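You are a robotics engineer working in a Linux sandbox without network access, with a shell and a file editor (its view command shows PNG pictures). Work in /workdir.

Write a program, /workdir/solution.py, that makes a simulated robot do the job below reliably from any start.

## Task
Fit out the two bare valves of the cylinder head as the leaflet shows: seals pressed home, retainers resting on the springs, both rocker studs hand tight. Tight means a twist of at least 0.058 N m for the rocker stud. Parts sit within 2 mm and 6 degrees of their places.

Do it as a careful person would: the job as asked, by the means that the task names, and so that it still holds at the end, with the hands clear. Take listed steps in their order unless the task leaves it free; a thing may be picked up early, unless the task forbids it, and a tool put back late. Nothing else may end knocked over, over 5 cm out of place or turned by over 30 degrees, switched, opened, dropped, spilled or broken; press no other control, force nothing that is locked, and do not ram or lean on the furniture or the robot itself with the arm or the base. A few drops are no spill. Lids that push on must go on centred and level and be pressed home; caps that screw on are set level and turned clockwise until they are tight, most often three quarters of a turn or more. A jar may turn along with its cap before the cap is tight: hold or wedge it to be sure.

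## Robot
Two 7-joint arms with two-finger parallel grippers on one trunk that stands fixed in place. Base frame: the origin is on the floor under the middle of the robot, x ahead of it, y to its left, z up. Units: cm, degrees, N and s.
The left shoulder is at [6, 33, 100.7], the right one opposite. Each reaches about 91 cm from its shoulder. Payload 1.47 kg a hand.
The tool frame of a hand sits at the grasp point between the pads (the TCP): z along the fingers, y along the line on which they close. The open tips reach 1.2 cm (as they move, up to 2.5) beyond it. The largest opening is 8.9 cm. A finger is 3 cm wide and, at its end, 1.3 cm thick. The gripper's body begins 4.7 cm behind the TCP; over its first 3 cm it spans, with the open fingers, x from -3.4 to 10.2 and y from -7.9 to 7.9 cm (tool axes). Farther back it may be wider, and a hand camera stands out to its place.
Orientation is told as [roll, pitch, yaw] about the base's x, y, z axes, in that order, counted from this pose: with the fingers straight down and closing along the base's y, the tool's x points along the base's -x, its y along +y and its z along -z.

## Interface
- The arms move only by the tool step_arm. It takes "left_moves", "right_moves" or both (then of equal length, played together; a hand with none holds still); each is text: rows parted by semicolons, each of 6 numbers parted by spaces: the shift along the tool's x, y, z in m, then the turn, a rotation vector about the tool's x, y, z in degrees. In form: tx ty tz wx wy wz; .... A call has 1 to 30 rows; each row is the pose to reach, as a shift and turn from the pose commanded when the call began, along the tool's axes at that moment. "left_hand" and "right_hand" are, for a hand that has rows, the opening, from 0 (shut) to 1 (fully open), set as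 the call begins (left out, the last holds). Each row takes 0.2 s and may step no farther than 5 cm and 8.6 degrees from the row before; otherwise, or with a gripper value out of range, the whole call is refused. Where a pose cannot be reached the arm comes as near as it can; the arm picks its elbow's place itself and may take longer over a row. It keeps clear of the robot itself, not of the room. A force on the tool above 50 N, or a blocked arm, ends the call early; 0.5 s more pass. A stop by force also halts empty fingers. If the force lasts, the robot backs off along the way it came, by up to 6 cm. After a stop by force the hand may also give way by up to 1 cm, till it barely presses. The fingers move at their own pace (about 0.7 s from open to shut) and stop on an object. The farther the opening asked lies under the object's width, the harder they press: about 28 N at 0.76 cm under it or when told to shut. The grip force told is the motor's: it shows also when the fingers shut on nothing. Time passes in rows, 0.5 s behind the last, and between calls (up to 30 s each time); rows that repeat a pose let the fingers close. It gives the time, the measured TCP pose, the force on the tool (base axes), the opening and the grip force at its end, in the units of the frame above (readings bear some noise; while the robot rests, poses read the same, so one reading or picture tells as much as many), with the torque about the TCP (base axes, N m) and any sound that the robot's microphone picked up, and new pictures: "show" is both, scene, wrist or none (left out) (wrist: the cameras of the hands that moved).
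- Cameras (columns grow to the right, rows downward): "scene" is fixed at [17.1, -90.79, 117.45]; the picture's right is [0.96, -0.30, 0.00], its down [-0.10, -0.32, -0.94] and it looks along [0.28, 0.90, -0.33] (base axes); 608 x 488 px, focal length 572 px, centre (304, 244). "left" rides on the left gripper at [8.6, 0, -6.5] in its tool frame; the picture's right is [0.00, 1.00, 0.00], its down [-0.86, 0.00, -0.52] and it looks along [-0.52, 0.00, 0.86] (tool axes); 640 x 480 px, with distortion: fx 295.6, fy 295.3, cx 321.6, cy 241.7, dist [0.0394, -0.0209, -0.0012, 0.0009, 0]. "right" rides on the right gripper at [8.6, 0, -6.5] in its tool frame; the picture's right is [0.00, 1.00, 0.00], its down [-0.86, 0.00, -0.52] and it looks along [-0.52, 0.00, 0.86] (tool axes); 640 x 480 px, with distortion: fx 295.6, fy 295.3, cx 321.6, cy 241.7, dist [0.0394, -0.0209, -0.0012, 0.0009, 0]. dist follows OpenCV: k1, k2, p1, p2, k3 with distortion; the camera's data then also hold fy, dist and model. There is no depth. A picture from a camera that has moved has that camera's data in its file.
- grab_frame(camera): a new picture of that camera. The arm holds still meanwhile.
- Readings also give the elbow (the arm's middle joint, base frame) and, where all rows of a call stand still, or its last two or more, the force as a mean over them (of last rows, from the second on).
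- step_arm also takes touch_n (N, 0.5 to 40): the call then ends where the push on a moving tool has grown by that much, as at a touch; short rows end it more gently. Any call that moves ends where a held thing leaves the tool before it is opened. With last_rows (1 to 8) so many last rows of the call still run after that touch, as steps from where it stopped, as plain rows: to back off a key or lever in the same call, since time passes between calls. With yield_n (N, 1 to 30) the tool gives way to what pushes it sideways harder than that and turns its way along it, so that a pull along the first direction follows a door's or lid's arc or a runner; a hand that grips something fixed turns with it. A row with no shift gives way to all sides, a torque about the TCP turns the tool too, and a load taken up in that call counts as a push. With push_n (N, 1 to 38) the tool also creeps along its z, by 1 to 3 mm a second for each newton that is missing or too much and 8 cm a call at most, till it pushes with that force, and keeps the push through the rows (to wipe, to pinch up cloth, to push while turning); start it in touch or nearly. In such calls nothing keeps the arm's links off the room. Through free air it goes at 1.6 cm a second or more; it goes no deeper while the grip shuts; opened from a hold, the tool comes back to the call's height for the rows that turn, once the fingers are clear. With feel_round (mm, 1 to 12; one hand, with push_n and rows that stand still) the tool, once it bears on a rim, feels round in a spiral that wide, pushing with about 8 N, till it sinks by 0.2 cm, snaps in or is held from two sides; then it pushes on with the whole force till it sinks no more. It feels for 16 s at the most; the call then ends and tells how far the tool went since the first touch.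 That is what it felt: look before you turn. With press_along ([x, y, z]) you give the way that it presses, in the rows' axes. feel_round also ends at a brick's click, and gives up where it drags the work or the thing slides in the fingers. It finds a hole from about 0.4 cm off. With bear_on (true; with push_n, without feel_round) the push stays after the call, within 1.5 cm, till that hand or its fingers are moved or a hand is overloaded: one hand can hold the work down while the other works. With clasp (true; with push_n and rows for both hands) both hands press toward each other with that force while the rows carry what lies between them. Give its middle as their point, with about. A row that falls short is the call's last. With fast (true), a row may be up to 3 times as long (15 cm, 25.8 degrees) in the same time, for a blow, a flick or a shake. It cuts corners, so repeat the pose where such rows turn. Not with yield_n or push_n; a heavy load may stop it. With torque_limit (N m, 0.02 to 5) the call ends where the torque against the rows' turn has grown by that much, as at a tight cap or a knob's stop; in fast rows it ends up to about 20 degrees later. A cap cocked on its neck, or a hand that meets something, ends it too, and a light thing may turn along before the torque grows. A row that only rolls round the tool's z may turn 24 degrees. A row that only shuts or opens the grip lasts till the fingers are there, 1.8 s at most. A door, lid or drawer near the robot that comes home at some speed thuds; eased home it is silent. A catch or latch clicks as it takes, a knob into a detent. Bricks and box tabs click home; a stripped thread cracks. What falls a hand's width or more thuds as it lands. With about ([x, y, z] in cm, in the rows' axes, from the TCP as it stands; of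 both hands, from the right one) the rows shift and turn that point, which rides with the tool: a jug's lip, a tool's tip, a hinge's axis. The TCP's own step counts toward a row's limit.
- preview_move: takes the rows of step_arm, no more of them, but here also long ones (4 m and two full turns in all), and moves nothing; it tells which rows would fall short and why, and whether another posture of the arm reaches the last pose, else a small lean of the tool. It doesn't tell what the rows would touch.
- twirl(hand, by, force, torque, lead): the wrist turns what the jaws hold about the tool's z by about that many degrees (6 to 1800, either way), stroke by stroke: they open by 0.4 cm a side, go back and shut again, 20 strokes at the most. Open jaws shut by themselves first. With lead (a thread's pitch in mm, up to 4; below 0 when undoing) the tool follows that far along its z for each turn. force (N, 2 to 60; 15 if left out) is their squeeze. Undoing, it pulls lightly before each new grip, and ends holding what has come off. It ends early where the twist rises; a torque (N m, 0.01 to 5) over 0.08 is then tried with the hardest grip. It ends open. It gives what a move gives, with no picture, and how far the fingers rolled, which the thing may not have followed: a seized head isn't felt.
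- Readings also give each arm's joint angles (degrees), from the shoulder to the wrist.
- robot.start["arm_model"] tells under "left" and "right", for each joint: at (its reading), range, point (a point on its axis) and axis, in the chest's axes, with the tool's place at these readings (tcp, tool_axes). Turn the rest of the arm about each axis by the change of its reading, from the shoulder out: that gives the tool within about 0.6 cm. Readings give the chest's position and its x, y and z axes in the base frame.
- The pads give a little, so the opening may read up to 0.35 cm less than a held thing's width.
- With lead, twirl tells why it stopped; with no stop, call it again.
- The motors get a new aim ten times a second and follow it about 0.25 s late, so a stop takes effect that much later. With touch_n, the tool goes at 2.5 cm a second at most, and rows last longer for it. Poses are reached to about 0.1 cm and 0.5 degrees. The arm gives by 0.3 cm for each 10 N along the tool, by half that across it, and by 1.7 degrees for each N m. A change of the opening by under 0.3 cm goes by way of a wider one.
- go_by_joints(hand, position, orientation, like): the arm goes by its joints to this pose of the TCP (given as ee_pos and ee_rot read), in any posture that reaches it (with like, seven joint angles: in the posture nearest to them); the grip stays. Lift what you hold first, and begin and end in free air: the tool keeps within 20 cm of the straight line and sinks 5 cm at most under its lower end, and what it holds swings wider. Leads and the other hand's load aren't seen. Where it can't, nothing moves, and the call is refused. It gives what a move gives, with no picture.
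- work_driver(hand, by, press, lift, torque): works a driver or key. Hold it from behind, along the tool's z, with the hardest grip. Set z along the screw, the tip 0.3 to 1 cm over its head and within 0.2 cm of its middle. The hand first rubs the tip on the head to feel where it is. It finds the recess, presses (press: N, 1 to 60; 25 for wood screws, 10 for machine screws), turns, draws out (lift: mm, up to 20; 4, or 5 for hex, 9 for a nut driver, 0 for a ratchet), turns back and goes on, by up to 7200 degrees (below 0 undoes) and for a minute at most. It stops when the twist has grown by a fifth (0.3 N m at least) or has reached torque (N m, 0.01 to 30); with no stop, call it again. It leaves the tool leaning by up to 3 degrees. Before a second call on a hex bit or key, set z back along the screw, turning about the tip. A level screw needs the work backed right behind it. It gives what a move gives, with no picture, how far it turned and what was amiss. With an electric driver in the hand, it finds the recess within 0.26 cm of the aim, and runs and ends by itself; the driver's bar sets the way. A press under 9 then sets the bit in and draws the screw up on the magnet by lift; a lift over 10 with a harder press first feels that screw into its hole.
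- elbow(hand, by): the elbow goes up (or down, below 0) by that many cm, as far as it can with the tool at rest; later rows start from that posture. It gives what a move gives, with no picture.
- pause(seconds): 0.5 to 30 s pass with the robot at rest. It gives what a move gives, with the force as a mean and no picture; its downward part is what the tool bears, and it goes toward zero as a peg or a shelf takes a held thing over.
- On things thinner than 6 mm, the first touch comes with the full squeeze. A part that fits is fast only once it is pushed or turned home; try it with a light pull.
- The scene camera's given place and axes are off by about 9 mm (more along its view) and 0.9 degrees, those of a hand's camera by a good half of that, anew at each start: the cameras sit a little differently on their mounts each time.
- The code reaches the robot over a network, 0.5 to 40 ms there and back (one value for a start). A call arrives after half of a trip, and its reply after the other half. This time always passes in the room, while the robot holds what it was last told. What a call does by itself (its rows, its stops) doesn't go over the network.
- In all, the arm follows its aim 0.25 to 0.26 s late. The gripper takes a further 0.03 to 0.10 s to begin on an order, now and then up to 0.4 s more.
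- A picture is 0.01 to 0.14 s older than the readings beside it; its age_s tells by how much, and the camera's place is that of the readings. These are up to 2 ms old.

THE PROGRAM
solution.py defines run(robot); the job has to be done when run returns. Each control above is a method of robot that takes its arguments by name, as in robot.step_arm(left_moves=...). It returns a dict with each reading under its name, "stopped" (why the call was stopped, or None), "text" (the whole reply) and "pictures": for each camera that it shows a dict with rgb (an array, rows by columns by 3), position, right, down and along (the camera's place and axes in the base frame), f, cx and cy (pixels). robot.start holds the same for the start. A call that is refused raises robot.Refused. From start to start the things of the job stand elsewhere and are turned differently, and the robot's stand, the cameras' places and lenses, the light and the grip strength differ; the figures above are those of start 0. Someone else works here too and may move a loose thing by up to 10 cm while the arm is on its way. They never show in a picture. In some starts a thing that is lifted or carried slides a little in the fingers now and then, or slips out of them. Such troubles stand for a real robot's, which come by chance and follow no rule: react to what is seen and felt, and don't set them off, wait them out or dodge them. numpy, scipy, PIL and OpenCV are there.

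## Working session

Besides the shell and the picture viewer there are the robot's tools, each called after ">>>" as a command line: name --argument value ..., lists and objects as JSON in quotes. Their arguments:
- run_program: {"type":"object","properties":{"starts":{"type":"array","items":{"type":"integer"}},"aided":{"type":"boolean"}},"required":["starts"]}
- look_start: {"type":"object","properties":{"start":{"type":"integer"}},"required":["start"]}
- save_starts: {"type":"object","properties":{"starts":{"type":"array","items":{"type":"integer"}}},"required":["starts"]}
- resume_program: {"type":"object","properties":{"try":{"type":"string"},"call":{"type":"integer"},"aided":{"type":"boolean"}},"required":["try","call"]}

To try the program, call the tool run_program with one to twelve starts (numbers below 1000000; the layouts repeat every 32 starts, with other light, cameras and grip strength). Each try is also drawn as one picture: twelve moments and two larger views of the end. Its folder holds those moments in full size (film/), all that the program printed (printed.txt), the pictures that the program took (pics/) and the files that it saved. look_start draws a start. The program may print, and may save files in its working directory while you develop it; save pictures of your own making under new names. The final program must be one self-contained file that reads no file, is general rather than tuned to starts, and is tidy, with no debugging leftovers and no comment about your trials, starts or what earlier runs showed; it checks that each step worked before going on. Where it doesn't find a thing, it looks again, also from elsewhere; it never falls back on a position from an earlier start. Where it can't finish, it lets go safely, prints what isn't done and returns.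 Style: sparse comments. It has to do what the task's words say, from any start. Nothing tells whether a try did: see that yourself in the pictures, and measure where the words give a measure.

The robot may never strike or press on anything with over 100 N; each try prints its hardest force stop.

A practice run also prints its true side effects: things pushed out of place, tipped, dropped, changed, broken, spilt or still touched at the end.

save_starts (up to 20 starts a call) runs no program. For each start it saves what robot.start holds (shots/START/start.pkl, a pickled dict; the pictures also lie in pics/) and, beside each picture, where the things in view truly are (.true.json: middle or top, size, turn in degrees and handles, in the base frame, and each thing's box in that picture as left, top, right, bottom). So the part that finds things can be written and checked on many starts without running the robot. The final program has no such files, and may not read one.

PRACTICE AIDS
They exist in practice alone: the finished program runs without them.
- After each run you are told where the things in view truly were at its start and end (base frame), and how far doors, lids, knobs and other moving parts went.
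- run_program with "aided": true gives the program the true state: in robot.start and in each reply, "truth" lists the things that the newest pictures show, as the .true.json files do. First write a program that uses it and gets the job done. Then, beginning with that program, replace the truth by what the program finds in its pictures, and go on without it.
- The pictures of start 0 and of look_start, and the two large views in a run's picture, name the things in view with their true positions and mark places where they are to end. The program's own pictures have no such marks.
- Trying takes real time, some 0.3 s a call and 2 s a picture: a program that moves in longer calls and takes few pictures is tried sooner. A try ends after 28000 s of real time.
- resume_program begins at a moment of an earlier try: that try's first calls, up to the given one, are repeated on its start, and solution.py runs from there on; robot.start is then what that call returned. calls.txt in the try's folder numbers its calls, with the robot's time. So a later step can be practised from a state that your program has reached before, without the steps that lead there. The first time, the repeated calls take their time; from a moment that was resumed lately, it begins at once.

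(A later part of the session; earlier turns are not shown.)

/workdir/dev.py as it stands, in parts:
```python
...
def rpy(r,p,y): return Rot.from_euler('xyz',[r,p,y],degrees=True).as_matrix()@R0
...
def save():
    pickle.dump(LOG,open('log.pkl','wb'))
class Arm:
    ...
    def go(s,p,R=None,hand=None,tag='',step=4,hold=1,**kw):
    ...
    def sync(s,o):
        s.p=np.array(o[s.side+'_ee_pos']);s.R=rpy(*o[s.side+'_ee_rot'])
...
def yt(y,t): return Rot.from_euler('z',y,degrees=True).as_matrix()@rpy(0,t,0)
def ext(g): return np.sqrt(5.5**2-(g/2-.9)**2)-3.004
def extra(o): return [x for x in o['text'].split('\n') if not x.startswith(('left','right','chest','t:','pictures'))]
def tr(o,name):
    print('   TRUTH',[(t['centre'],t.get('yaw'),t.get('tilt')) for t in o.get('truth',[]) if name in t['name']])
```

View /workdir/start0/pics/000_scene.png

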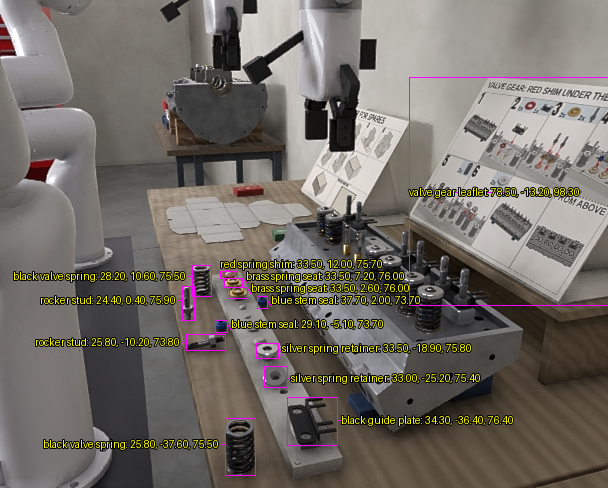

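```bash
cd /workdir; cat mont.py; ls shots/0 shots/0/pics runs; python3 -c "
import json,glob
f=glob.glob('shots/0/**/*.true.json',recursive=True);print(f)
print(json.dumps(json.load(open(f[0])))[:1500])
import pickle
s=pickle.load(open('shots/0/start.pkl','rb'));print(s.keys());print(s['arm_model'])
"
```

```text
import pickle,numpy as np,cv2,sys
def mont(ims,cols,name,scale=1):
    h=max(i.shape[0] for i in ims); w=max(i.shape[1] for i in ims)
    rows=(len(ims)+cols-1)//cols
    M=np.zeros((rows*h,cols*w,3),np.uint8)
    for k,i in enumerate(ims):
        M[k//cols*h:k//cols*h+i.shape[0],k%cols*w:k%cols*w+i.shape[1]]=i
    if scale!=1: M=cv2.resize(M,None,fx=scale,fy=scale,interpolation=cv2.INTER_AREA if scale<1 else cv2.INTER_CUBIC)
    cv2.imwrite(name,M[:,:,::-1])
def st(s): return pickle.load(open(f'/workdir/shots/{s}/start.pkl','rb'))
if __name__=='__main__':
    for g in range(4):
        ims=[]
        for s in range(g*9,min(32,g*9+9)):
            im=st(s)['pictures']['scene']['rgb'].copy()
            cv2.putText(im,str(s),(5,25),0,0.8,(255,255,0),2)
            ims.append(im)
        mont(ims,3,f'v/scene{g}.png')
runs:
002_start1
004_start0
005_start3
006_start3
007_start3
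008_start3
009_start3
010_start9

shots/0:
pics
start.pkl

shots/0/pics:
000_left.json
000_left.png
000_left.true.json
000_right.json
000_right.png
000_right.true.json
000_scene.json
000_scene.png
000_scene.true.json
['shots/0/pics/000_scene.true.json', 'shots/0/pics/000_right.true.json', 'shots/0/pics/000_left.true.json']
{"time_s": 0.0, "things": [{"name": "brass spring seat", "centre": [33.5, 7.2, 76.0], "size": [3.3, 3.3, 0.8], "yaw": 90.0, "tilt": 0, "foot_top_z": [75.6, 76.4], "box": [224, 278, 242, 287]}, {"name": "black valve spring", "centre": [28.2, 10.6, 75.5], "size": [3.2, 3.2, 5.1], "yaw": -177.0, "tilt": 0, "foot_top_z": [73.0, 78.1], "box": [192, 265, 211, 296]}, {"name": "silver spring retainer", "centre": [33.5, -18.9, 75.8], "size": [3.1, 3.1, 1.0], "yaw": 90.0, "tilt": 0, "foot_top_z": [75.3, 76.2], "box": [256, 343, 278, 358]}, {"name": "brass spring seat", "centre": [33.5, 2.6, 76.0], "size": [3.3, 3.3, 0.8], "yaw": 90.0, "tilt": 0, "foot_top_z": [75.6, 76.4], "box": [229, 287, 247, 298]}, {"name": "black valve spring", "centre": [25.8, -37.6, 75.5], "size": [3.2, 3.2, 5.1], "yaw": -132.0, "tilt": 0, "foot_top_z": [73.0, 78.1], "box": [225, 418, 255, 475]}, {"name": "silver spring retainer", "centre": [33.0, -25.2, 75.4], "size": [3.1, 3.1, 1.0], "yaw": 93.0, "tilt": 25, "foot_top_z": [74.2, 76.6], "box": [264, 366, 287, 387]}, {"name": "red spring shim", "centre": [33.5, 12.0, 75.7], "size": [3.3, 3.3, 0.2], "yaw": 90.0, "tilt": 0, "foot_top_z": [75.6, 75.7], "box": [220, 271, 237, 278]}, {"name": "black guide plate", "centre": [34.3, -36.4, 76.4], "size": [7.0, 4.4, 1.2], "yaw": -95.0, "tilt": 0, "foot_top_z": [75.8, 77.0], "box": [287, 397, 337, 445]}, {"name": "blue stem seal", "centre": [37.7, 2.0, 73.7], "size": [1.8, 1.8, 1.5], "yaw": -147.0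, "tilt": 0, "foot_top_z"
dict_keys(['stopped', 'text', 't', 'left_ee_pos', 'left_ee_rot', 'left_force', 'left_torque', 'left_finger_gap', 'left_finger_force', 'left_joint angles', 'left_elbow', 'right_ee_pos', 'right_ee_rot', 'right_force', 'right_torque', 'right_finger_gap', 'right_finger_force', 'right_joint angles', 'right_elbow', 'chest position', 'chest axes', 'pictures'])Traceback (most recent call last):
  File "<string>", line 6, in <module>
    s=pickle.load(open('shots/0/start.pkl','rb'));print(s.keys());print(s['arm_model'])
                                                                        ~^^^^^^^^^^^^^
KeyError: 'arm_model'
```

View /workdir/start0/pics/000_right.png

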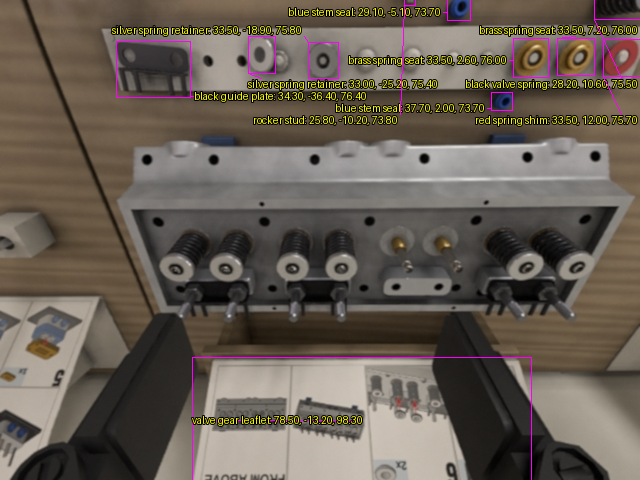

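```bash
cd /workdir; cat > lay.py <<'E'
import json,glob,numpy as np,pickle
def things(s):
    D={}
    for f in sorted(glob.glob(f'/workdir/shots/{s}/pics/*.true.json')):
        for t in json.load(open(f))['things']:
            D[(t['name'],tuple(t['centre']))]=t
    return list(D.values())
SH={'red spring shim':'shim','brass spring seat':'seat','blue stem seal':'seal','black valve spring':'spring','silver spring retainer':'retainer','rocker stud':'stud','black guide plate':'plate'}
def origin(s):
    t=[t for t in things(s) if 'shim' in t['name']][0]
    return np.array([t['centre'][0]+17,t['centre'][1]-26,84.12])
if __name__=='__main__':
  for s in range(32):
    O=origin(s);T=things(s)
    out=[]
    for k in ['plate','seat','stud','seal','spring','retainer']:
        for t in T:
            if SH.get(t['name'])==k:
                c=np.array(t['centre'])-O*[1,1,0]
                out.append('%s(%.1f,%.1f,%.1f%s)'%(k[:4],*c,'' if t['tilt']==0 and k!='plate' else '|%d,%d'%(t['tilt'],t['yaw'])))
    print(s,O[:2],' '.join(out))
E
python3 lay.py; grep -l arm_model runs/*/printed.txt; ls runs/002_start1 runs/004_start0
```

```text
0 [ 50.5 -14. ] plat(-16.2,-22.4,76.4|0,-95) seat(-17.0,21.2,76.0) seat(-17.0,16.6,76.0) stud(-26.1,14.4,75.9) stud(-24.7,3.8,73.8|96,89) seal(-12.8,16.0,73.7) seal(-21.4,8.9,73.7) spri(-22.3,24.6,75.5) spri(-24.7,-23.6,75.5) reta(-17.0,-4.9,75.8) reta(-17.5,-11.2,75.4|25,93)
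1 [50.5  6. ] plat(-16.2,-23.2,76.4|0,-90) seat(-17.0,21.2,76.0) seat(-17.0,16.6,76.0) stud(-13.1,11.6,75.9) stud(-11.3,-23.3,75.9) seal(-11.5,-7.9,73.7) seal(-23.7,-19.8,73.7) spri(-25.7,-12.5,75.5) spri(-9.9,27.7,75.5) reta(-17.0,-4.9,75.8) reta(-16.9,-15.9,75.1)
2 [60.5 -4. ] plat(-15.8,-21.9,76.4|0,-87) seat(-17.0,21.2,76.0) seat(-17.0,13.4,75.3|12,95) stud(-12.5,10.2,75.9) stud(-9.8,-5.9,75.9) seal(-22.4,5.8,73.7) seal(-10.1,15.4,73.7) spri(-11.5,2.2,75.5) spri(-26.4,-13.7,75.5) reta(-17.0,-4.9,75.8) reta(-17.0,-9.5,75.8)
3 [60.5  1. ] plat(-16.2,-23.2,76.4|0,-90) seat(-17.0,21.2,76.0) seat(-17.0,16.6,76.0) stud(-24.6,9.7,73.8|96,101) stud(-10.4,-27.0,75.9) seal(-25.0,3.5,73.7) seal(-25.9,27.6,73.7) spri(-20.9,31.8,75.5) spri(-23.8,18.1,75.5) reta(-17.0,-4.9,75.8) reta(-17.0,-9.5,75.8)
4 [65.5 -4. ] plat(-16.2,-24.0,76.4|0,-87) seat(-17.0,21.2,76.0) seat(-18.0,10.2,75.3|10,99) stud(-21.5,-17.3,75.9) stud(-9.1,-29.1,75.9) seal(-21.7,-10.8,73.7) seal(-23.0,16.9,73.7) spri(-26.3,8.7,75.5) spri(-11.4,-8.7,75.5) reta(-17.3,-2.9,75.1|4,86) reta(-17.0,-9.5,75.8)
5 [60.5  6. ] plat(-15.8,-22.3,76.4|0,-91) seat(-17.0,21.2,76.0) seat(-17.8,14.5,75.6|22,85) stud(-25.5,-7.8,75.9) stud(-24.5,-24.0,75.9) seal(-9.1,0.6,73.7) seal(-23.2,-0.1,73.7) spri(-10.2,27.1,75.5) spri(-25.1,-15.4,74.5|90,93) reta(-17.0,-4.9,75.8) reta(-17.0,-9.5,75.8)
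6 [ 65.5 -14. ] plat(-16.0,-24.1,76.4|0,-92) seat(-17.0,21.2,76.0) seat(-17.0,16.6,76.0) stud(-21.9,-10.1,75.9) stud(-22.1,-24.8,75.9) seal(-9.3,15.0,73.7) seal(-24.8,7.5,73.7) spri(-23.2,15.7,75.5) spri(-12.3,-10.1,75.5) reta(-17.2,-2.3,75.2|6,92) reta(-17.2,-15.5,75.1)
7 [55.5  6. ] plat(-16.2,-23.2,76.4|0,-90) seat(-17.0,21.2,76.0) seat(-17.0,16.6,76.0) stud(-20.1,-31.6,75.9) stud(-22.1,-11.2,75.9) seal(-19.7,10.1,75.3) seal(-23.3,6.2,73.7) spri(-23.9,32.0,75.5) spri(-11.4,4.4,75.5) reta(-17.0,-4.9,75.8) reta(-17.0,-9.5,75.8)
8 [55.5 -4. ] plat(-16.2,-24.0,76.4|0,-90) seat(-17.0,21.2,76.0) seat(-17.0,16.6,76.0) stud(-17.6,-32.0,75.9) stud(-10.6,11.1,75.9) seal(-21.8,2.5,73.7) seal(-24.5,-12.3,73.7) spri(-22.9,-25.1,75.5) spri(-11.5,1.0,74.5|90,89) reta(-17.0,-4.9,75.8) reta(-17.5,-14.0,75.1)
9 [55.5 -9. ] plat(-16.2,-23.2,76.4|0,-90) seat(-17.0,21.2,76.0) seat(-17.0,16.6,76.0) stud(-21.7,-10.1,75.9) stud(-21.7,-3.9,75.9) seal(-21.5,15.1,73.7) seal(-21.2,8.9,73.7) spri(-7.9,29.6,75.5) spri(-11.2,8.6,74.6|90,-93) reta(-16.9,-3.2,75.4|26,96) reta(-17.0,-9.5,75.8)
10 [ 70.5 -14. ] plat(-16.2,-23.2,76.4|0,-90) seat(-17.0,21.2,76.0) seat(-17.0,16.6,76.0) stud(-21.9,-18.9,75.9) stud(-11.5,-2.8,75.9) seal(-24.3,28.9,73.7) seal(-12.8,-9.7,73.7) spri(-23.6,-10.0,75.5) spri(-26.1,-2.1,75.5) reta(-17.0,-4.9,75.8) reta(-17.4,-11.4,75.1|4,92)
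11 [55.5 -9. ] plat(-15.9,-22.0,76.4|0,-69) seat(-17.0,21.2,76.0) seat(-17.0,16.6,76.0) stud(-24.7,10.7,73.8|96,103) stud(-13.2,-14.9,75.9) seal(-24.6,9.2,73.7) seal(-26.9,25.3,73.7) spri(-25.9,-6.6,75.5) spri(-25.9,-23.5,75.5) reta(-17.0,-4.9,75.8) reta(-17.0,-9.5,75.8)
12 [55.5  1. ] plat(-16.2,-23.2,76.4|0,-90) seat(-17.0,21.2,76.0) seat(-17.0,10.8,75.5) stud(-10.1,1.0,73.8|96,89) stud(-16.2,-31.4,75.9) seal(-9.4,-0.8,73.7) seal(-11.4,-18.2,73.7) spri(-24.2,25.5,75.5) spri(-23.6,6.2,75.5) reta(-17.0,-4.9,75.8) reta(-17.6,-11.4,75.1|4,88)
13 [65.5 -9. ] plat(-16.2,-23.4,76.4|0,-80) seat(-17.0,21.2,76.0) seat(-17.0,16.6,76.0) stud(-24.9,-8.0,75.9) stud(-10.2,0.7,73.8|96,103) seal(-18.5,2.1,75.3) seal(-12.0,4.8,73.7) spri(-23.9,6.7,75.5) spri(-23.6,12.2,75.5) reta(-17.0,-4.9,75.8) reta(-17.0,-9.5,75.8)
14 [70.5 -9. ] plat(-16.2,-23.2,76.4|0,-90) seat(-17.0,21.2,76.0) seat(-17.0,16.6,76.0) stud(-23.1,-28.9,75.9) stud(-12.5,-6.8,75.9) seal(-24.7,-15.2,73.7) seal(-11.1,8.3,73.7) spri(-23.9,3.2,74.5|90,-90) spri(-23.0,-8.9,75.5) reta(-17.0,-4.9,75.8) reta(-17.0,-9.5,75.8)
15 [55.5 -9. ] plat(-16.2,-23.2,76.4|0,-90) seat(-17.0,21.2,76.0) seat(-16.2,13.0,75.3|12,91) stud(-24.0,-5.9,75.9) stud(-11.8,-3.3,75.9) seal(-25.8,19.9,73.7) seal(-7.8,7.6,74.1|62,-66) spri(-26.0,-14.0,75.5) spri(-12.3,-15.5,75.5) reta(-16.8,-2.8,75.1|4,90) reta(-17.0,-9.5,75.8)
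16 [70.5 -9. ] plat(-16.2,-23.2,76.4|0,-90) seat(-16.8,9.7,75.3|12,83) seat(-17.0,16.6,76.0) stud(-16.0,-31.4,75.9) stud(-22.8,17.5,75.9) seal(-8.0,26.6,73.7) seal(-23.3,24.1,73.7) spri(-9.9,-26.7,75.5) spri(-11.3,-12.5,75.5) reta(-17.2,-3.2,75.4|28,85) reta(-17.0,-9.5,75.8)
17 [55.5 -9. ] plat(-16.2,-23.2,76.4|0,-90) seat(-17.0,21.2,76.0) seat(-17.0,16.6,76.0) stud(-10.3,5.5,73.8|96,-81) stud(-10.5,-9.9,75.9) seal(-18.6,35.5,73.7) seal(-13.9,32.6,73.7) spri(-24.2,-13.5,75.5) spri(-24.3,8.9,75.5) reta(-17.2,-2.8,75.1|4,95) reta(-16.6,-13.4,75.1)
18 [70.5 -4. ] plat(-16.2,-23.2,76.4|0,-90) seat(-17.0,21.2,76.0) seat(-16.1,10.4,75.3|10,87) stud(-10.1,-32.0,75.9) stud(-22.0,19.8,75.9) seal(-12.9,4.9,73.7) seal(-13.1,22.3,73.7) spri(-24.4,-14.0,75.5) spri(-24.9,2.5,75.5) reta(-17.5,-2.9,75.1|4,90) reta(-16.2,-13.5,75.1)
19 [70.5 -9. ] plat(-16.1,-23.9,76.4|0,-90) seat(-17.0,21.2,76.0) seat(-17.0,16.6,76.0) stud(-24.4,5.0,73.8|96,88) stud(-12.6,9.2,75.9) seal(-25.6,8.6,73.7) seal(-21.2,-6.4,73.7) spri(-11.0,27.3,75.5) spri(-25.0,-14.5,75.5) reta(-17.0,-4.9,75.8) reta(-17.0,-14.7,75.1)
20 [65.5 -9. ] plat(-16.2,-23.2,76.4|0,-90) seat(-17.2,11.0,75.3|11,106) seat(-17.0,16.6,76.0) stud(-12.6,5.6,75.9) stud(-11.3,10.3,75.9) seal(-22.1,-16.7,73.7) seal(-24.0,3.2,73.7) spri(-24.5,29.4,75.5) spri(-22.3,-10.2,75.5) reta(-17.0,-4.9,75.8) reta(-16.7,-11.9,75.1)
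21 [ 60.5 -14. ] plat(-16.2,-23.2,76.4|0,-90) seat(-17.0,21.2,76.0) seat(-17.0,16.6,76.0) stud(-11.8,9.4,75.9) stud(-12.4,-30.6,75.9) seal(-8.5,30.9,73.7) seal(-12.6,23.7,73.7) spri(-26.2,-8.0,75.5) spri(-11.0,-2.1,75.5) reta(-17.4,-2.7,75.1|4,94) reta(-17.0,-9.5,75.8)
22 [50.5  1. ] plat(-16.2,-23.2,76.4|0,-90) seat(-17.0,21.2,76.0) seat(-17.0,16.6,76.0) stud(-22.3,12.3,75.9) stud(-19.6,-31.5,75.9) seal(-11.9,10.2,73.7) seal(-12.7,33.3,73.7) spri(-21.7,2.7,75.5) spri(-26.3,1.0,75.5) reta(-17.0,-4.9,75.8) reta(-17.4,-11.9,75.1)
23 [65.5  6. ] plat(-16.3,-22.7,76.4|0,-80) seat(-17.0,21.2,76.0) seat(-17.0,16.6,76.0) stud(-24.0,7.2,73.8|96,79) stud(-24.2,-26.6,75.9) seal(-13.2,1.8,73.9|90,-89) seal(-26.9,15.7,73.7) spri(-26.2,2.1,75.5) spri(-22.9,-16.2,75.5) reta(-17.0,-4.9,75.8) reta(-17.0,-9.5,75.8)
24 [60.5  6. ] plat(-16.0,-23.8,76.4|0,-92) seat(-17.0,21.2,76.0) seat(-17.0,16.6,76.0) stud(-19.8,-30.1,75.9) stud(-13.2,9.3,75.9) seal(-22.1,3.7,73.7|180,-136) seal(-9.1,-8.6,73.7) spri(-22.4,10.2,75.5) spri(-22.4,-16.3,75.5) reta(-17.0,-4.9,75.8) reta(-16.6,-15.1,75.1)
25 [ 70.5 -14. ] plat(-16.1,-23.0,76.4|0,-95) seat(-17.0,21.2,76.0) seat(-16.2,14.5,75.5|21,89) stud(-12.0,15.2,75.9) stud(-23.5,6.0,75.9) seal(-23.6,-6.8,73.7) seal(-9.1,-10.9,73.7) spri(-22.5,-13.2,75.5) spri(-11.4,4.4,75.5) reta(-16.2,-14.4,75.1) reta(-17.0,-9.5,75.8)
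26 [ 60.5 -14. ] plat(-16.2,-23.2,76.4|0,-90) seat(-17.0,21.2,76.0) seat(-16.9,14.0,75.7|9,87) stud(-25.2,-14.5,75.9) stud(-12.3,0.6,75.9) seal(-21.7,3.3,73.7) seal(-7.9,2.1,73.9|90,-69) spri(-23.6,12.8,75.5) spri(-10.4,28.4,75.5) reta(-16.9,-3.2,75.4|26,87) reta(-17.0,-9.5,75.8)
27 [70.5  1. ] plat(-16.0,-22.8,76.4|0,-95) seat(-17.0,21.2,76.0) seat(-17.0,16.6,76.0) stud(-11.8,-9.5,75.9) stud(-5.0,-29.5,75.9) seal(-22.3,-8.2,73.7) seal(-26.3,11.4,73.7) spri(-24.1,-13.9,75.5) spri(-22.7,23.7,75.5) reta(-17.0,-4.9,75.8) reta(-17.0,-11.3,75.4|24,99)
28 [55.5 -4. ] plat(-15.8,-23.8,76.4|0,-89) seat(-17.0,21.2,76.0) seat(-17.0,16.6,76.0) stud(-22.7,-22.1,75.9) stud(-25.9,-1.8,75.9) seal(-26.9,15.1,73.7) seal(-26.5,26.9,73.7) spri(-16.9,-14.5,77.1) spri(-23.3,22.0,75.5) reta(-16.7,-3.2,75.4|26,93) reta(-17.0,-9.5,75.8)
29 [55.5 -9. ] plat(-16.2,-23.2,76.4|0,-90) seat(-17.0,21.2,76.0) seat(-17.0,16.6,76.0) stud(-24.1,-0.9,75.9) stud(-10.2,-27.2,75.9) seal(-24.1,29.5,73.7) seal(-15.7,11.7,75.3) spri(-12.3,33.1,75.5) spri(-15.7,-31.3,75.5) reta(-16.9,6.5,75.2|6,89) reta(-17.6,-14.2,75.1)
30 [70.5 -4. ] plat(-16.2,-23.2,76.4|0,-90) seat(-17.0,21.2,76.0) seat(-16.9,10.3,75.3|11,102) stud(-22.8,-0.9,75.9) stud(-12.2,-8.5,75.9) seal(-16.9,-14.2,75.3) seal(-9.1,7.6,73.7) spri(-25.3,5.7,75.5) spri(-24.8,15.5,75.5) reta(-17.0,-4.9,75.8) reta(-17.0,-9.5,75.8)
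31 [50.5 -9. ] plat(-16.0,-22.0,76.4|0,-70) seat(-17.0,21.2,76.0) seat(-16.3,14.4,75.6|24,97) stud(-23.3,-2.6,75.9) stud(-22.4,-32.5,75.9) seal(-12.5,-13.3,73.7) seal(-12.6,-17.2,73.9|90,60) spri(-10.8,8.2,74.5|90,-88) spri(-23.9,-11.7,75.5) reta(-17.0,-2.3,75.2|6,84) reta(-17.0,-9.5,75.8)
runs/004_start0/printed.txt
runs/002_start1:
pics

runs/004_start0:
calls.txt
film
film.png
pics
printed.txt
solution.py
```

```bash
cd /workdir; cat > solution.py <<'E'
import sys; sys.path.insert(0,'/workdir')
from dev import *
Z=np.array([0,0,1.])
def run(robot):
    pickle.dump(robot.start['arm_model'],open('arm_model.pkl','wb'))
    L=Arm(robot,'left');A=Arm(robot,'right')
    L.go([25,58,114],rpy(0,0,0))
    A.go([36,-15,102],yt(-85,5))
    O=np.array([50.5,6.0,84.12])
    def near(o,name,p): 
        T=[t for t in o['truth'] if name in t['name']]
        return min(T,key=lambda t:np.linalg.norm(np.array(t['centre'])-p))
    def pick(name,P,w,c,R,op=.9):
        o=A.go(P-R@c+Z*20,R,hand=(w+op)/8.9)
        A.go(P-R@c+Z*2.5,R)
        A.go(P-R@c,R,touch_n=4,tag='down')
        o=A.go(A.p,R,hand=(w-.8)/8.9,hold=3,tag='grip')
        assert abs(o['right_finger_gap']-w)<.45
        A.go(P-R@c+Z*22,R)
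    def hover(name,T,c,R,dz,off):
        A.go(T-R@c+Z*(dz+5),R)
        o=A.go(T-R@c+Z*dz,R,show='wrist',tag='hover');tr(o,name)
        e=np.array(near(o,name,T+Z*dz)['centre'])-(T+off+Z*dz);print('err',e)
        A.go(A.p-e,R,tag='fix')
    def feel(name,R,push=6,r=3):
        o=A.go(A.p,R,hold=1,push_n=push,feel_round=r,press_along=list(R.T@-Z),tag='feel',show='wrist');tr(o,name);print(extra(o));A.sync(o)
    def leave(name,w):
        A.go(A.p,hand=(w+.6)/8.9,hold=2,tag='open')
        o=A.go(A.p+Z*7,show='wrist',tag='after');tr(o,name)
    R=yt(-150,12);c=np.array([-.5,0,ext(1.8)-.6])
    pick('seal',np.array([26.8,-13.8,73.85]),1.76,c,R,1.4)
    T=O+[0,3.215,.85];hover('seal',T,c,R,5.7,Z*-.1)
    for f in (2,4,8,16,24,34):
        o=A.go(A.p-Z*(T-R@c-A.p)[2]*-1-Z*.6,touch_n=f if f<5 else f/2,tag='set%d'%f,show='wrist');tr(o,'seal');print(extra(o));A.sync(o)
    leave('seal',1.8)
    R=yt(-130,8);c=np.array([0,0,ext(3.2)-.8])
    pick('spring',np.array([24.8,-6.5,77.6]),3.16,c,R,1.4)
    T=O+[0,3.215,4.6];hover('spring',T,c,R,6,Z*-2.05)
    o=A.go(A.p-Z*6.5,touch_n=2,tag='set',show='wrist');tr(o,'spring');print(extra(o))
    leave('spring',3.2)
    R=yt(-130,8);c=np.array([-.3,0,ext(3.1)-.35])
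    pick('retainer',np.array([33.5,1.1,76.0]),3.1,c,R,1.)
    T=O+[0,3.215,5.35];hover('retainer',T,c,R,1.5,Z*-.22)
    o=A.go(A.p-Z*2,touch_n=2,tag='set',show='wrist');tr(o,'retainer');print(extra(o))
    leave('retainer',3.1)
    save()
E
```

```text
(no output)
```

>>> run_program --starts '[1]' --aided true

```text
start 1: the program ran to its end; ended at 66 s after 40 calls; force stops 0; side effects: none; picture: runs/011_start1/film.png
truly, at the start (base frame, cm): brass spring seat middle [33.5, 27.2, 76.0], turned 90.0 degrees; black valve spring middle [24.8, -6.5, 75.5], turned -36.0 degrees; silver spring retainer middle [33.5, 1.1, 75.8], turned 90.0 degrees; brass spring seat middle [33.5, 22.6, 76.0], turned 90.0 degrees; black valve spring middle [40.6, 33.7, 75.5], turned 78.0 degrees; silver spring retainer middle [33.6, -9.9, 75.1], turned 99.0 degrees; red spring shim middle [33.5, 32.0, 75.7], turned 90.0 degrees; black guide plate middle [34.3, -17.2, 76.4], turned -90.0 degrees; blue stem seal middle [39.0, -1.9, 73.7], turned 42.0 degrees; rocker stud middle [37.4, 17.6, 75.9], turned -65.0 degrees; blue stem seal middle [26.8, -13.8, 73.7], turned -54.0 degrees; rocker stud middle [39.2, -17.3, 75.9], turned 2.0 degrees; white mailer right inner wall middle [37.5, 61.6, 73.1], turned to -0.0 degrees (shut 90.0, open 0.0); white mailer right wall top middle [37.5, 65.0, 73.1], turned to -0.0 degrees (shut 90.0, open 0.0)
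truly, at the end (base frame, cm): brass spring seat middle [33.5, 27.2, 76.0], turned 90.0 degrees; black valve spring middle [23.5, -5.9, 75.5], turned -22.0 degrees; silver spring retainer middle [50.6, 9.4, 87.2], turned 95.0 degrees; brass spring seat middle [33.5, 22.6, 76.0], turned 90.0 degrees; black valve spring middle [40.6, 33.7, 75.5], turned 78.0 degrees; silver spring retainer middle [33.6, -9.9, 75.1], turned 99.0 degrees; red spring shim middle [33.5, 32.0, 75.7], turned 90.0 degrees; black guide plate middle [34.3, -17.2, 76.4], turned -90.0 degrees; blue stem seal middle [39.0, -1.9, 73.7], turned 42.0 degrees; rocker stud middle [37.4, 17.6, 75.9], turned -65.0 degrees; blue stem seal middle [50.5, 9.2, 86.0], turned -47.0 degrees; rocker stud middle [39.2, -17.3, 75.9], turned 2.0 degrees; valve gear leaflet middle [77.7, 5.8, 98.3], turned -89.0 degrees; white mailer right front ear middle [29.3, 69.7, 73.1], turned to -0.0 degrees (shut 90.0, open 0.0); white mailer right inner wall middle [37.5, 61.6, 73.1], turned to -0.0 degrees (shut 90.0, open 0.0); white mailer right wall top middle [37.5, 65.0, 73.1], turned to -0.0 degrees (shut 90.0, open 0.0)
truly, parts that move: white mailer right inner wall turns from 90 (shut) to 0 (open) degrees: -0 at the start, -0 to -0 on the way, -0 at the end; white mailer right wall top turns from 90 (shut) to 0 (open) degrees: -0 at the start, -0 to -0 on the way, -0 at the end; white mailer right front ear turns from 90 (shut) to 0 (open) degrees: -0 at the start, -0 to -0 on the way, -0 at the end; white mailer right outer wall turns from 90 (shut) to 0 (open) degrees: -0 at the start, -0 to -0 on the way, -0 at the end
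 ([33.5, 22.6, 76.0], 90.0, 0), ([40.6, 33.7, 75.5], 78.0, 0), ([33.6, -9.9, 75.1], 99.0, 0), ([33.5, 32.0, 75.7], 90.0, 0)]
[]
27 open [58.7  13.01 98.02] [58.65, 13.14, 98.37] [0.2, 8.3, -130.3] None 48.0 F [0.0, 0.1, 1.2] g 3.8 0.1 [ 31  44  18  54 -12  75  -4] 53.4
RESYNC [ 58.7   13.01 105.02] []
28 after [ 58.82  13.17 104.39] [58.82, 13.17, 104.39] [0.3, 8.5, -130.2] None 49.1 F [0.4, 1.2, 0.7] g 3.8 0.1 [ 37  55  17  23 -13  94  -6] 55.6
   TRUTH [([33.5, 27.2, 76.0], 90.0, 0), ([23.5, -5.9, 75.5], -22.0, 0), ([33.5, 1.1, 75.8], 90.0, 0), ([33.5, 22.6, 76.0], 90.0, 0), ([40.6, 33.7, 75.5], 78.0, 0), ([33.6, -9.9, 75.1], 99.0, 0), ([33.5, 32.0, 75.7], 90.0, 0)]
29  [33.5   1.1  98.13] [33.46, 1.03, 97.77] [-0.4, 7.8, -129.8] None 51.6 F [0.7, -1.3, 0.0] g 4.07 0.1 [ 16 -15  33 130  10  55  -7] 57.2
30  [33.5   1.1  80.63] [33.3, 0.85, 80.62] [-0.4, 7.8, -129.7] None 53.3 F [0.4, -0.3, -0.2] g 4.07 0.0 [ 15   8  35 143  -9  24   8] 58.3
31 down [33.5   1.1  78.13] [33.39, 0.78, 78.11] [-0.4, 7.8, -129.7] None 55.0 F [0.9, -0.1, 0.4] g 4.07 0.0 [ 18  12  31 143 -16  20  13] 60.3
32 grip [33.5   1.1  78.13] [33.4, 0.79, 78.12] [-0.4, 7.8, -129.7] None 56.6 F [-0.4, 0.0, 0.3] g 3.07 24.6 [ 18  12  31 143 -16  20  13] 62.3
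33  [ 33.5    1.1  100.13] [33.21, 0.92, 100.48] [-0.4, 7.8, -129.7] None 58.5 F [0.5, -0.5, -1.1] g 3.07 25.1 [ 12 -17  35 127  12  60  -9] 65.5
34  [50.5   9.22 98.1 ] [50.0, 8.9, 98.07] [-0.2, 7.9, -129.8] None 60.3 F [0.8, 0.1, -1.4] g 3.07 24.4 [ 15  24  35  90 -14  63   2] 69.1
35 hover [50.5   9.22 93.1 ] [50.14, 8.88, 93.14] [-0.2, 7.9, -129.8] None 61.5 F [-0.2, -0.7, -0.5] g 3.07 24.3 [ 15  26  34  95 -16  56   3] 72.0
   TRUTH [([50.3, 9.2, 90.9], 90.0, 0), ([33.6, -9.9, 75.1], 99.0, 0)]
err [-0.2   -0.015  0.15 ]
36 fix [50.7   9.23 92.95] [50.43, 8.98, 92.99] [-0.2, 7.9, -129.8] None 62.4 F [-0.3, 0.3, 0.9] g 3.07 25.0 [ 16  27  33  94 -16  56   3] 73.5
37 set [50.7   9.23 90.95] [50.38, 8.95, 91.05] [-0.3, 7.9, -129.8] None 63.9 F [-0.1, -0.1, -0.3] g 3.07 25.0 [ 16  28  33  96 -17  53   4] 76.9
   TRUTH [([50.7, 9.3, 88.8], 90.0, 0), ([33.6, -9.9, 75.1], 99.0, 0)]
[]
38 open [50.7   9.23 90.95] [50.38, 8.95, 91.07] [-0.2, 7.9, -129.8] None 65.2 F [0.5, -0.5, 0.4] g 3.64 0.1 [ 16  28  33  96 -17  53   4] 78.0
39 after [50.7   9.23 97.95] [50.4, 9.21, 98.41] [-0.2, 7.9, -129.8] None 66.3 F [-0.3, -0.4, 0.4] g 3.64 0.1 [ 16  24  34  89 -14  64   2] 80.1
   TRUTH [([50.6, 9.4, 87.2], 95.0, 0), ([33.6, -9.9, 75.1], 99.0, 0)]
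```

```bash
cd /workdir; cut -c1-230 runs/011_start1/printed.txt | head -60; cat show.py; python3 -c "
import pickle;print(pickle.load(open('runs/011_start1/arm_model.pkl','rb')))"
```

```text
0  [ 25.  58. 114.] [25.3, 58.02, 114.09] [0.0, -0.2, 0.0] None 1.6 F [0.5, -0.8, -0.6] g 8.88 0.0 [-61 -29   6 115   3  94 124] 1.4
1  [ 36. -15. 102.] [35.79, -15.04, 101.98] [-0.1, 5.0, -85.2] None 4.5 F [0.1, -0.9, -0.4] g 8.87 0.1 [ 30 -27  -1 134   4  71 -68] 3.7
2  [ 26.88 -13.75  95.81] [26.77, -13.89, 95.88] [0.0, 11.9, -150.1] None 7.0 F [0.7, -0.7, -0.1] g 3.2 0.2 [ 21 -52  21 160  18  59  -1] 5.4
3  [ 26.88 -13.75  78.31] [26.76, -13.93, 78.08] [-0.1, 11.8, -150.1] None 8.7 F [-0.2, -0.4, 0.2] g 3.2 0.0 [ 23 -18  31 175  26  10  -2] 7.3
RESYNC [ 26.88216263 -13.75256338  75.8085237 ] ["stopped in row 2 (right hand): the force on the tool changed by as much as was asked; the commanded pose now lies on the row's line, as far along as the tool got"]
4 down [ 26.76 -13.93  75.8 ] [26.76, -13.93, 75.8] [-0.1, 11.9, -150.1] stopped in row 2 (right hand): the force on the tool changed by as much as was asked; the commanded pose now lies on the row's line, as far along as the tool
5 grip [ 26.76 -13.93  75.8 ] [26.76, -13.91, 75.84] [-0.1, 11.9, -150.1] None 11.8 F [-1.2, -0.4, 1.3] g 1.81 20.6 [ 17  -8  36 175  22   0   1] 9.4
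6  [ 26.88 -13.75  97.81] [27.13, -13.77, 97.59] [-0.1, 11.8, -150.1] None 13.8 F [-0.2, -0.2, -0.2] g 1.81 20.4 [ 22 -52  19 158  16  62  -1] 11.4
7  [50.58  9.26 97.63] [50.94, 9.22, 97.41] [0.0, 11.9, -150.1] None 16.3 F [0.2, 0.2, 0.9] g 1.81 20.6 [ 17  22  33  94 -18  57  25] 14.7
8 hover [50.58  9.26 92.63] [50.53, 9.13, 92.39] [-0.1, 11.9, -150.1] None 17.4 F [-0.9, 0.3, 0.4] g 1.81 20.3 [ 17  24  31  99 -20  50  27] 16.9
   TRUTH [([39.0, -1.9, 73.7], 42.0, 0), ([50.6, 9.1, 90.5], -53.0, 0)]
err [ 0.1   -0.115 -0.07 ]
9 fix [50.48  9.38 92.7 ] [50.36, 9.23, 92.57] [-0.1, 11.9, -150.1] None 18.3 F [-0.9, 0.2, -0.4] g 1.81 20.9 [ 17  24  31  99 -20  50  27] 17.8
RESYNC [50.48216263  9.37743662 86.3285237 ] ["stopped in row 1 (right hand): the force on the tool changed by as much as was asked; the commanded pose now lies on the row's line, as far along as the tool got"]
10 set2 [50.35  9.22 91.01] [50.35, 9.22, 91.01] [0.0, 11.8, -150.1] stopped in row 1 (right hand): the force on the tool changed by as much as was asked; the commanded pose now lies on the row's line, as far along as the tool got
   TRUTH [([39.0, -1.9, 73.7], 42.0, 0), ([50.5, 9.3, 89.1], -53.0, 0)]
["stopped in row 1 (right hand): the force on the tool changed by as much as was asked; the commanded pose now lies on the row's line, as far along as the tool got"]
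RESYNC [50.35       9.22      86.3285237] ["stopped in row 1 (right hand): the force on the tool changed by as much as was asked; the commanded pose now lies on the row's line, as far along as the tool got"]
11 set4 [50.37  9.21 91.02] [50.37, 9.21, 91.02] [-0.1, 11.9, -150.1] stopped in row 1 (right hand): the force on the tool changed by as much as was asked; the commanded pose now lies on the row's line, as far along as the tool go
   TRUTH [([39.0, -1.9, 73.7], 42.0, 0), ([50.5, 9.2, 89.1], -53.0, 0)]
["stopped in row 1 (right hand): the force on the tool changed by as much as was asked; the commanded pose now lies on the row's line, as far along as the tool got"]
RESYNC [50.37       9.21      86.3285237] ["stopped in row 1 (right hand): the force on the tool changed by as much as was asked; the commanded pose now lies on the row's line, as far along as the tool got"]
12 set8 [50.38  9.22 90.97] [50.38, 9.22, 90.97] [-0.1, 11.9, -150.1] stopped in row 1 (right hand): the force on the tool changed by as much as was asked; the commanded pose now lies on the row's line, as far along as the tool go
   TRUTH [([39.0, -1.9, 73.7], 42.0, 0), ([50.5, 9.3, 89.0], -52.0, 1)]
["stopped in row 1 (right hand): the force on the tool changed by as much as was asked; the commanded pose now lies on the row's line, as far along as the tool got"]
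RESYNC [50.38       9.22      86.3285237] ['heard: snap', "stopped in row 2 (right hand): the force on the tool changed by as much as was asked; the commanded pose now lies on the row's line, as far along as the tool got"]
13 set16 [50.31  9.25 87.9 ] [50.31, 9.25, 87.9] [0.0, 11.8, -150.1] stopped in row 2 (right hand): the force on the tool changed by as much as was asked; the commanded pose now lies on the row's line, as far along as the tool got
   TRUTH [([39.0, -1.9, 73.7], 42.0, 0), ([50.5, 9.2, 86.0], -50.0, 0)]
['heard: snap', "stopped in row 2 (right hand): the force on the tool changed by as much as was asked; the commanded pose now lies on the row's line, as far along as the tool got"]
RESYNC [50.31       9.25      86.3285237] ["stopped in row 2 (right hand): the force on the tool changed by as much as was asked; the commanded pose now lies on the row's line, as far along as the tool got"]
14 set24 [50.51  9.04 87.85] [50.51, 9.04, 87.85] [0.1, 11.9, -150.0] stopped in row 2 (right hand): the force on the tool changed by as much as was asked; the commanded pose now lies on the row's line, as far along as the tool go
   TRUTH [([39.0, -1.9, 73.7], 42.0, 0), ([50.5, 9.2, 86.0], -49.0, 0)]
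["stopped in row 2 (right hand): the force on the tool changed by as much as was asked; the commanded pose now lies on the row's line, as far along as the tool got"]
RESYNC [50.51       9.04      86.3285237] []
15 set34 [50.64  9.3  87.37] [50.64, 9.3, 87.37] [0.0, 12.3, -150.0] None 26.3 F [-2.6, -4.5, 13.3] g 1.77 19.7 [ 19  28  28 102 -24  43  30] 33.7
   TRUTH [([39.0, -1.9, 73.7], 42.0, 0), ([50.5, 9.2, 86.0], -47.0, 0)]
[]
16 open [50.64  9.3  87.37] [50.64, 9.29, 87.37] [0.0, 12.3, -150.1] None 28.1 F [-0.2, -0.5, -0.3] g 2.36 0.0 [ 19  28  28 102 -24  43  30] 35.0
RESYNC [50.64  9.3  94.37] []
17 after [50.55  9.35 93.59] [50.55, 9.35, 93.59] [-0.2, 11.8, -150.1] None 29.2 F [0.4, 0.5, 0.1] g 2.36 0.0 [ 18  24  31  97 -19  52  26] 36.7
   TRUTH [([39.0, -1.9, 73.7], 42.0, 0), ([50.5, 9.2, 86.0], -47.0, 0)]
18  [24.65 -6.68 99.24] [24.75, -6.58, 98.99] [0.2, 8.0, -130.0] None 31.5 F [-0.4, -0.1, 0.4] g 4.54 0.0 [ 24 -41  26 147  19  64 -12] 38.0
19  [24.65 -6.68 81.74] [24.64, -6.91, 81.49] [0.2, 7.8, -130.1] None 33.2 F [0.0, -0.8, 0.0] g 4.54 0.0 [ 24 -19  37 164  24  25 -11] 39.6
20 down [24.65 -6.68 79.24] [24.55, -6.86, 79.03] [0.2, 7.9, -130.2] None 34.9 F [0.7, -0.1, -0.2] g 4.54 0.1 [ 21 -12  39 165  21  18  -9] 40.6
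21 grip [24.65 -6.68 79.24] [24.55, -6.86, 79.03] [0.2, 7.9, -130.2] None 36.4 F [0.4, 0.0, 0.4] g 3.18 27.6 [ 21 -12  39 165  21  18  -9] 41.7
RESYNC [ 24.65227922  -6.67604677 101.23520261] ['stopped in row 7 (right hand): the held thing left the tool; the commanded pose is now the measured one']
22  [ 24.68  -6.96 101.12] [24.68, -6.96, 101.12] [0.3, 8.2, -129.8] stopped in row 7 (right hand): the held thing left the tool; the commanded pose is now the measured one 38.5 F [-1.0, 0.2, 0.2] g 2.39 0.0 [ 24 -42  24 144  18  
23  [ 50.35   9.04 101.36] [50.25, 9.05, 101.19] [0.1, 8.1, -130.0] None 40.8 F [0.5, 0.7, -0.9] g 2.39 0.0 [ 19  23  30  85 -12  67   0] 45.6
24 hover [50.35  9.04 96.36] [50.2, 9.02, 96.5] [0.1, 8.2, -130.0] None 41.9 F [0.2, -0.3, -0.6] g 2.39 0.1 [ 19  24  29  92 -12  60   1] 47.7
   TRUTH [([33.5, 27.2, 76.0], 90.0, 0), ([23.5, -5.9, 75.5], -22.0, 0), ([33.5, 1.1, 75.8], 90.0, 0), ([33.5, 22.6, 76.0], 90.0, 0), ([40.6, 33.7, 75.5], 78.0, 0), ([33.6, -9.9, 75.1], 99.0, 0), ([33.5, 32.0, 75.7], 90.0, 0)]
err [-17.     -8.115 -16.87 ]
RESYNC [ 67.35227922  17.15395323 113.22520261] []
25 fix [ 58.7   13.01 104.52] [58.7, 13.01, 104.52] [0.1, 8.3, -130.3] None 43.4 F [0.2, -0.2, -0.1] g 2.39 0.1 [ 37  57  21  21 -17  95  -5] 49.1
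26 set [58.7  13.01 98.02] [58.64, 13.15, 98.38] [0.2, 8.3, -130.3] None 46.7 F [0.0, 0.6, 1.1] g 2.39 0.1 [ 31  44  18  54 -12  75  -4] 52.5
   TRUTH [([33.5, 27.2, 76.0], 90.0, 0), ([23.5, -5.9, 75.5], -22.0, 0), ([33.5, 1.1, 75.8], 90.0, 0), ([33.5, 22.6, 76.0], 90.0, 0), ([40.6, 33.7, 75.5], 78.0, 0), ([33.6, -9.9, 75.1], 99.0, 0), ([33.5, 32.0, 75.7], 90.0, 0)]
[]
27 open [58.7  13.01 98.02] [58.65, 13.14, 98.37] [0.2, 8.3, -130.3] None 48.0 F [0.0, 0.1, 1.2] g 3.8 0.1 [ 31  44  18  54 -12  75  -4] 53.4
RESYNC [ 58.7   13.01 105.02] []
28 after [ 58.82  13.17 104.39] [58.82, 13.17, 104.39] [0.3, 8.5, -130.2] None 49.1 F [0.4, 1.2, 0.7] g 3.8 0.1 [ 37  55  17  23 -13  94  -6] 55.6
   TRUTH [([33.5, 27.2, 76.0], 90.0, 0), ([23.5, -5.9, 75.5], -22.0, 0), ([33.5, 1.1, 75.8], 90.0, 0), ([33.5, 22.6, 76.0], 90.0, 0), ([40.6, 33.7, 75.5], 78.0, 0), ([33.6, -9.9, 75.1], 99.0, 0), ([33.5, 32.0, 75.7], 90.0, 0)]
import sys,glob
from mont import *
d=sys.argv[1] if sys.argv[1]!='-' else sorted(glob.glob('runs/*'))[-1]
L=pickle.load(open(d+'/log.pkl','rb'))
ims=[]
for i,l in enumerate(L):
    if l['pic'] is not None and (len(sys.argv)<3 or l['tag'] in sys.argv[2:] or str(i) in sys.argv[2:]):
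        im=l['pic']['rgb'][140:440,150:490].copy();cv2.putText(im,'%d %s'%(i,l['tag']),(5,15),0,.5,(255,255,0),1);ims.append(im)
mont(ims,5,'v/a.png')
{'left': {'at': [-58.44, -21.12, 18.38, 104.56, 6.54, 95.53, 139.4], 'range': [[-175.0, 175.0], [-116.0, 118.0], [-175.0, 175.0], [-3.0, 181.0], [-175.0, 175.0], [-95.0, 178.0], [-175.0, 175.0]], 'point': [[6.0, 33.0, 0.0], [6.0, 33.0, 0.0], [0.47, 24.01, 27.33], [4.32, 27.1, 29.13], [30.22, 48.12, 40.09], [30.22, 48.12, 40.09], [35.99, 53.07, 30.39]], 'axis': [[0.0, 0.0, -1.0], [-0.8521, 0.5234, 0.0], [0.1886, 0.307, -0.9328], [-0.6547, 0.7473, 0.1136], [-0.7559, -0.6476, -0.0964], [-0.6506, 0.7594, 0.0002], [0.0002, -0.0001, 1.0]], 'slides': [False, False, False, False, False, False, False], 'tcp': [35.99, 53.07, 15.41], 'tool_axes': [[-1.0, 0.0002, 0.0002], [0.0002, 1.0, 0.0001], [-0.0002, 0.0001, -1.0]]}, 'right': {'at': [49.16, -3.6, 5.5, 91.49, 0.34, 92.11, -125.33], 'range': [[-175.0, 175.0], [-116.0, 118.0], [-175.0, 175.0], [-3.0, 181.0], [-175.0, 175.0], [-95.0, 178.0], [-175.0, 175.0]], 'point': [[6.0, -33.0, 0.0], [6.0, -33.0, 0.0], [4.8, -34.39, 29.24], [7.83, -30.12, 29.57], [27.42, -2.4, 38.57], [27.42, -2.4, 38.57], [31.81, 3.8, 28.87]], 'axis': [[0.0, 0.0, 1.0], [-0.7565, 0.654, 0.0], [-0.0411, -0.0476, 0.998], [-0.8156, 0.5785, -0.006], [0.578, 0.8152, 0.0367], [-0.8158, 0.5784, 0.0], [0.0, -0.0001, -1.0]], 'slides': [False, False, False, False, False, False, False], 'tcp': [31.81, 3.8, 13.89], 'tool_axes': [[-1.0, 0.0, 0.0], [0.0, 1.0, -0.0001], [0.0, -0.0001, -1.0]]}}
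```

View /workdir/runs/011_start1/film.png

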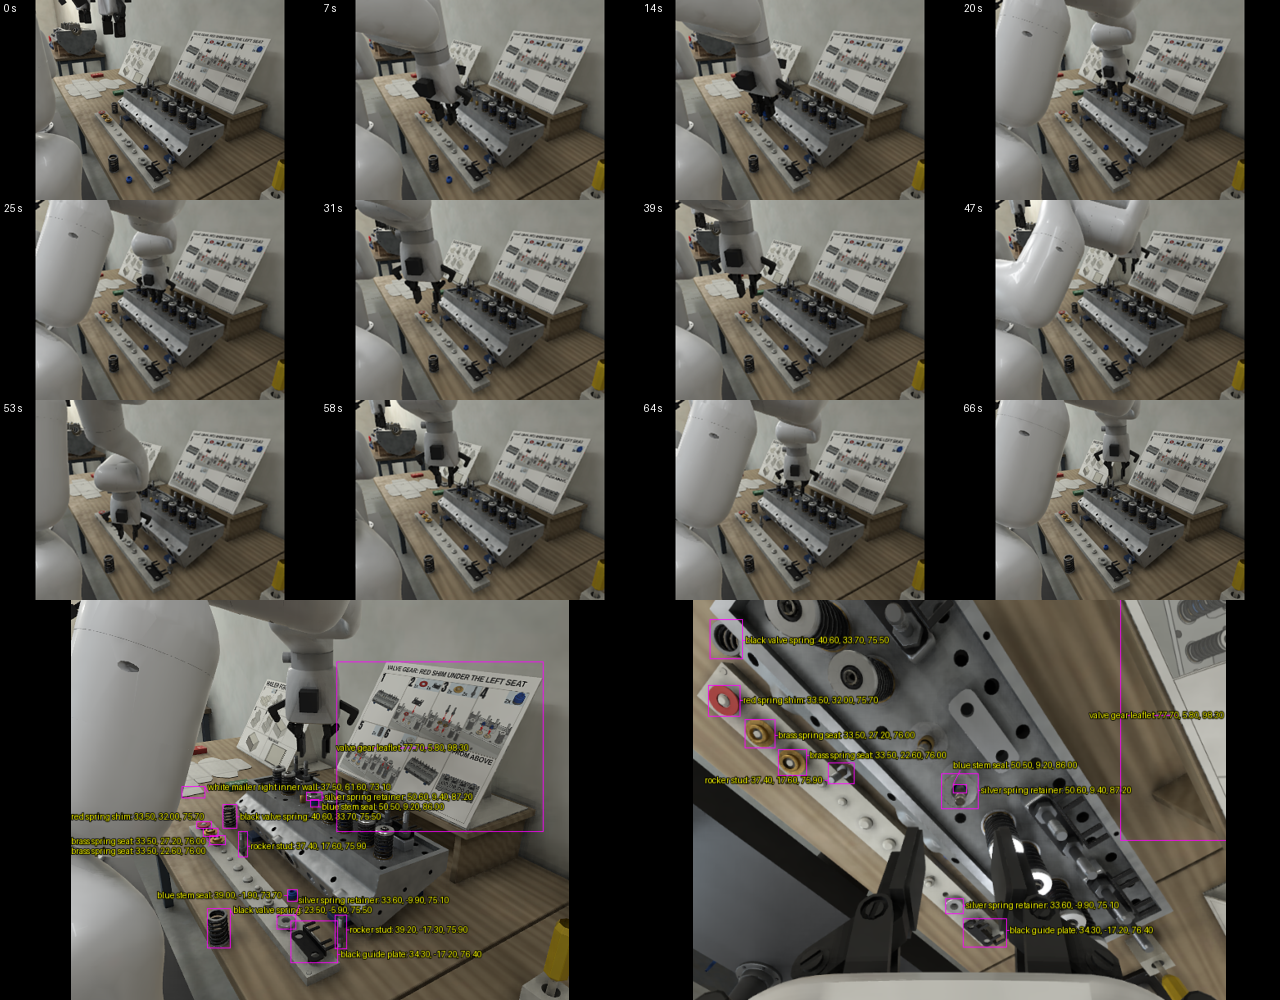

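```bash
cd /workdir; cat runs/011_start1/calls.txt | cut -c1-200 | sed -n 18,28p; python3 show.py -; ls runs/011_start1/film
```

```text
18 29.2 s step_arm
19 31.5 s step_arm
20 33.2 s step_arm
21 34.9 s step_arm
22 36.4 s step_arm
23 38.5 s step_arm
24 40.8 s step_arm
25 41.9 s step_arm
26 43.4 s step_arm
27 46.7 s step_arm
28 48.0 s step_arm
00_0s.png
01_7s.png
02_14s.png
03_20s.png
04_25s.png
05_31s.png
06_39s.png
07_47s.png
08_53s.png
09_58s.png
10_64s.png
11_66s.png
```

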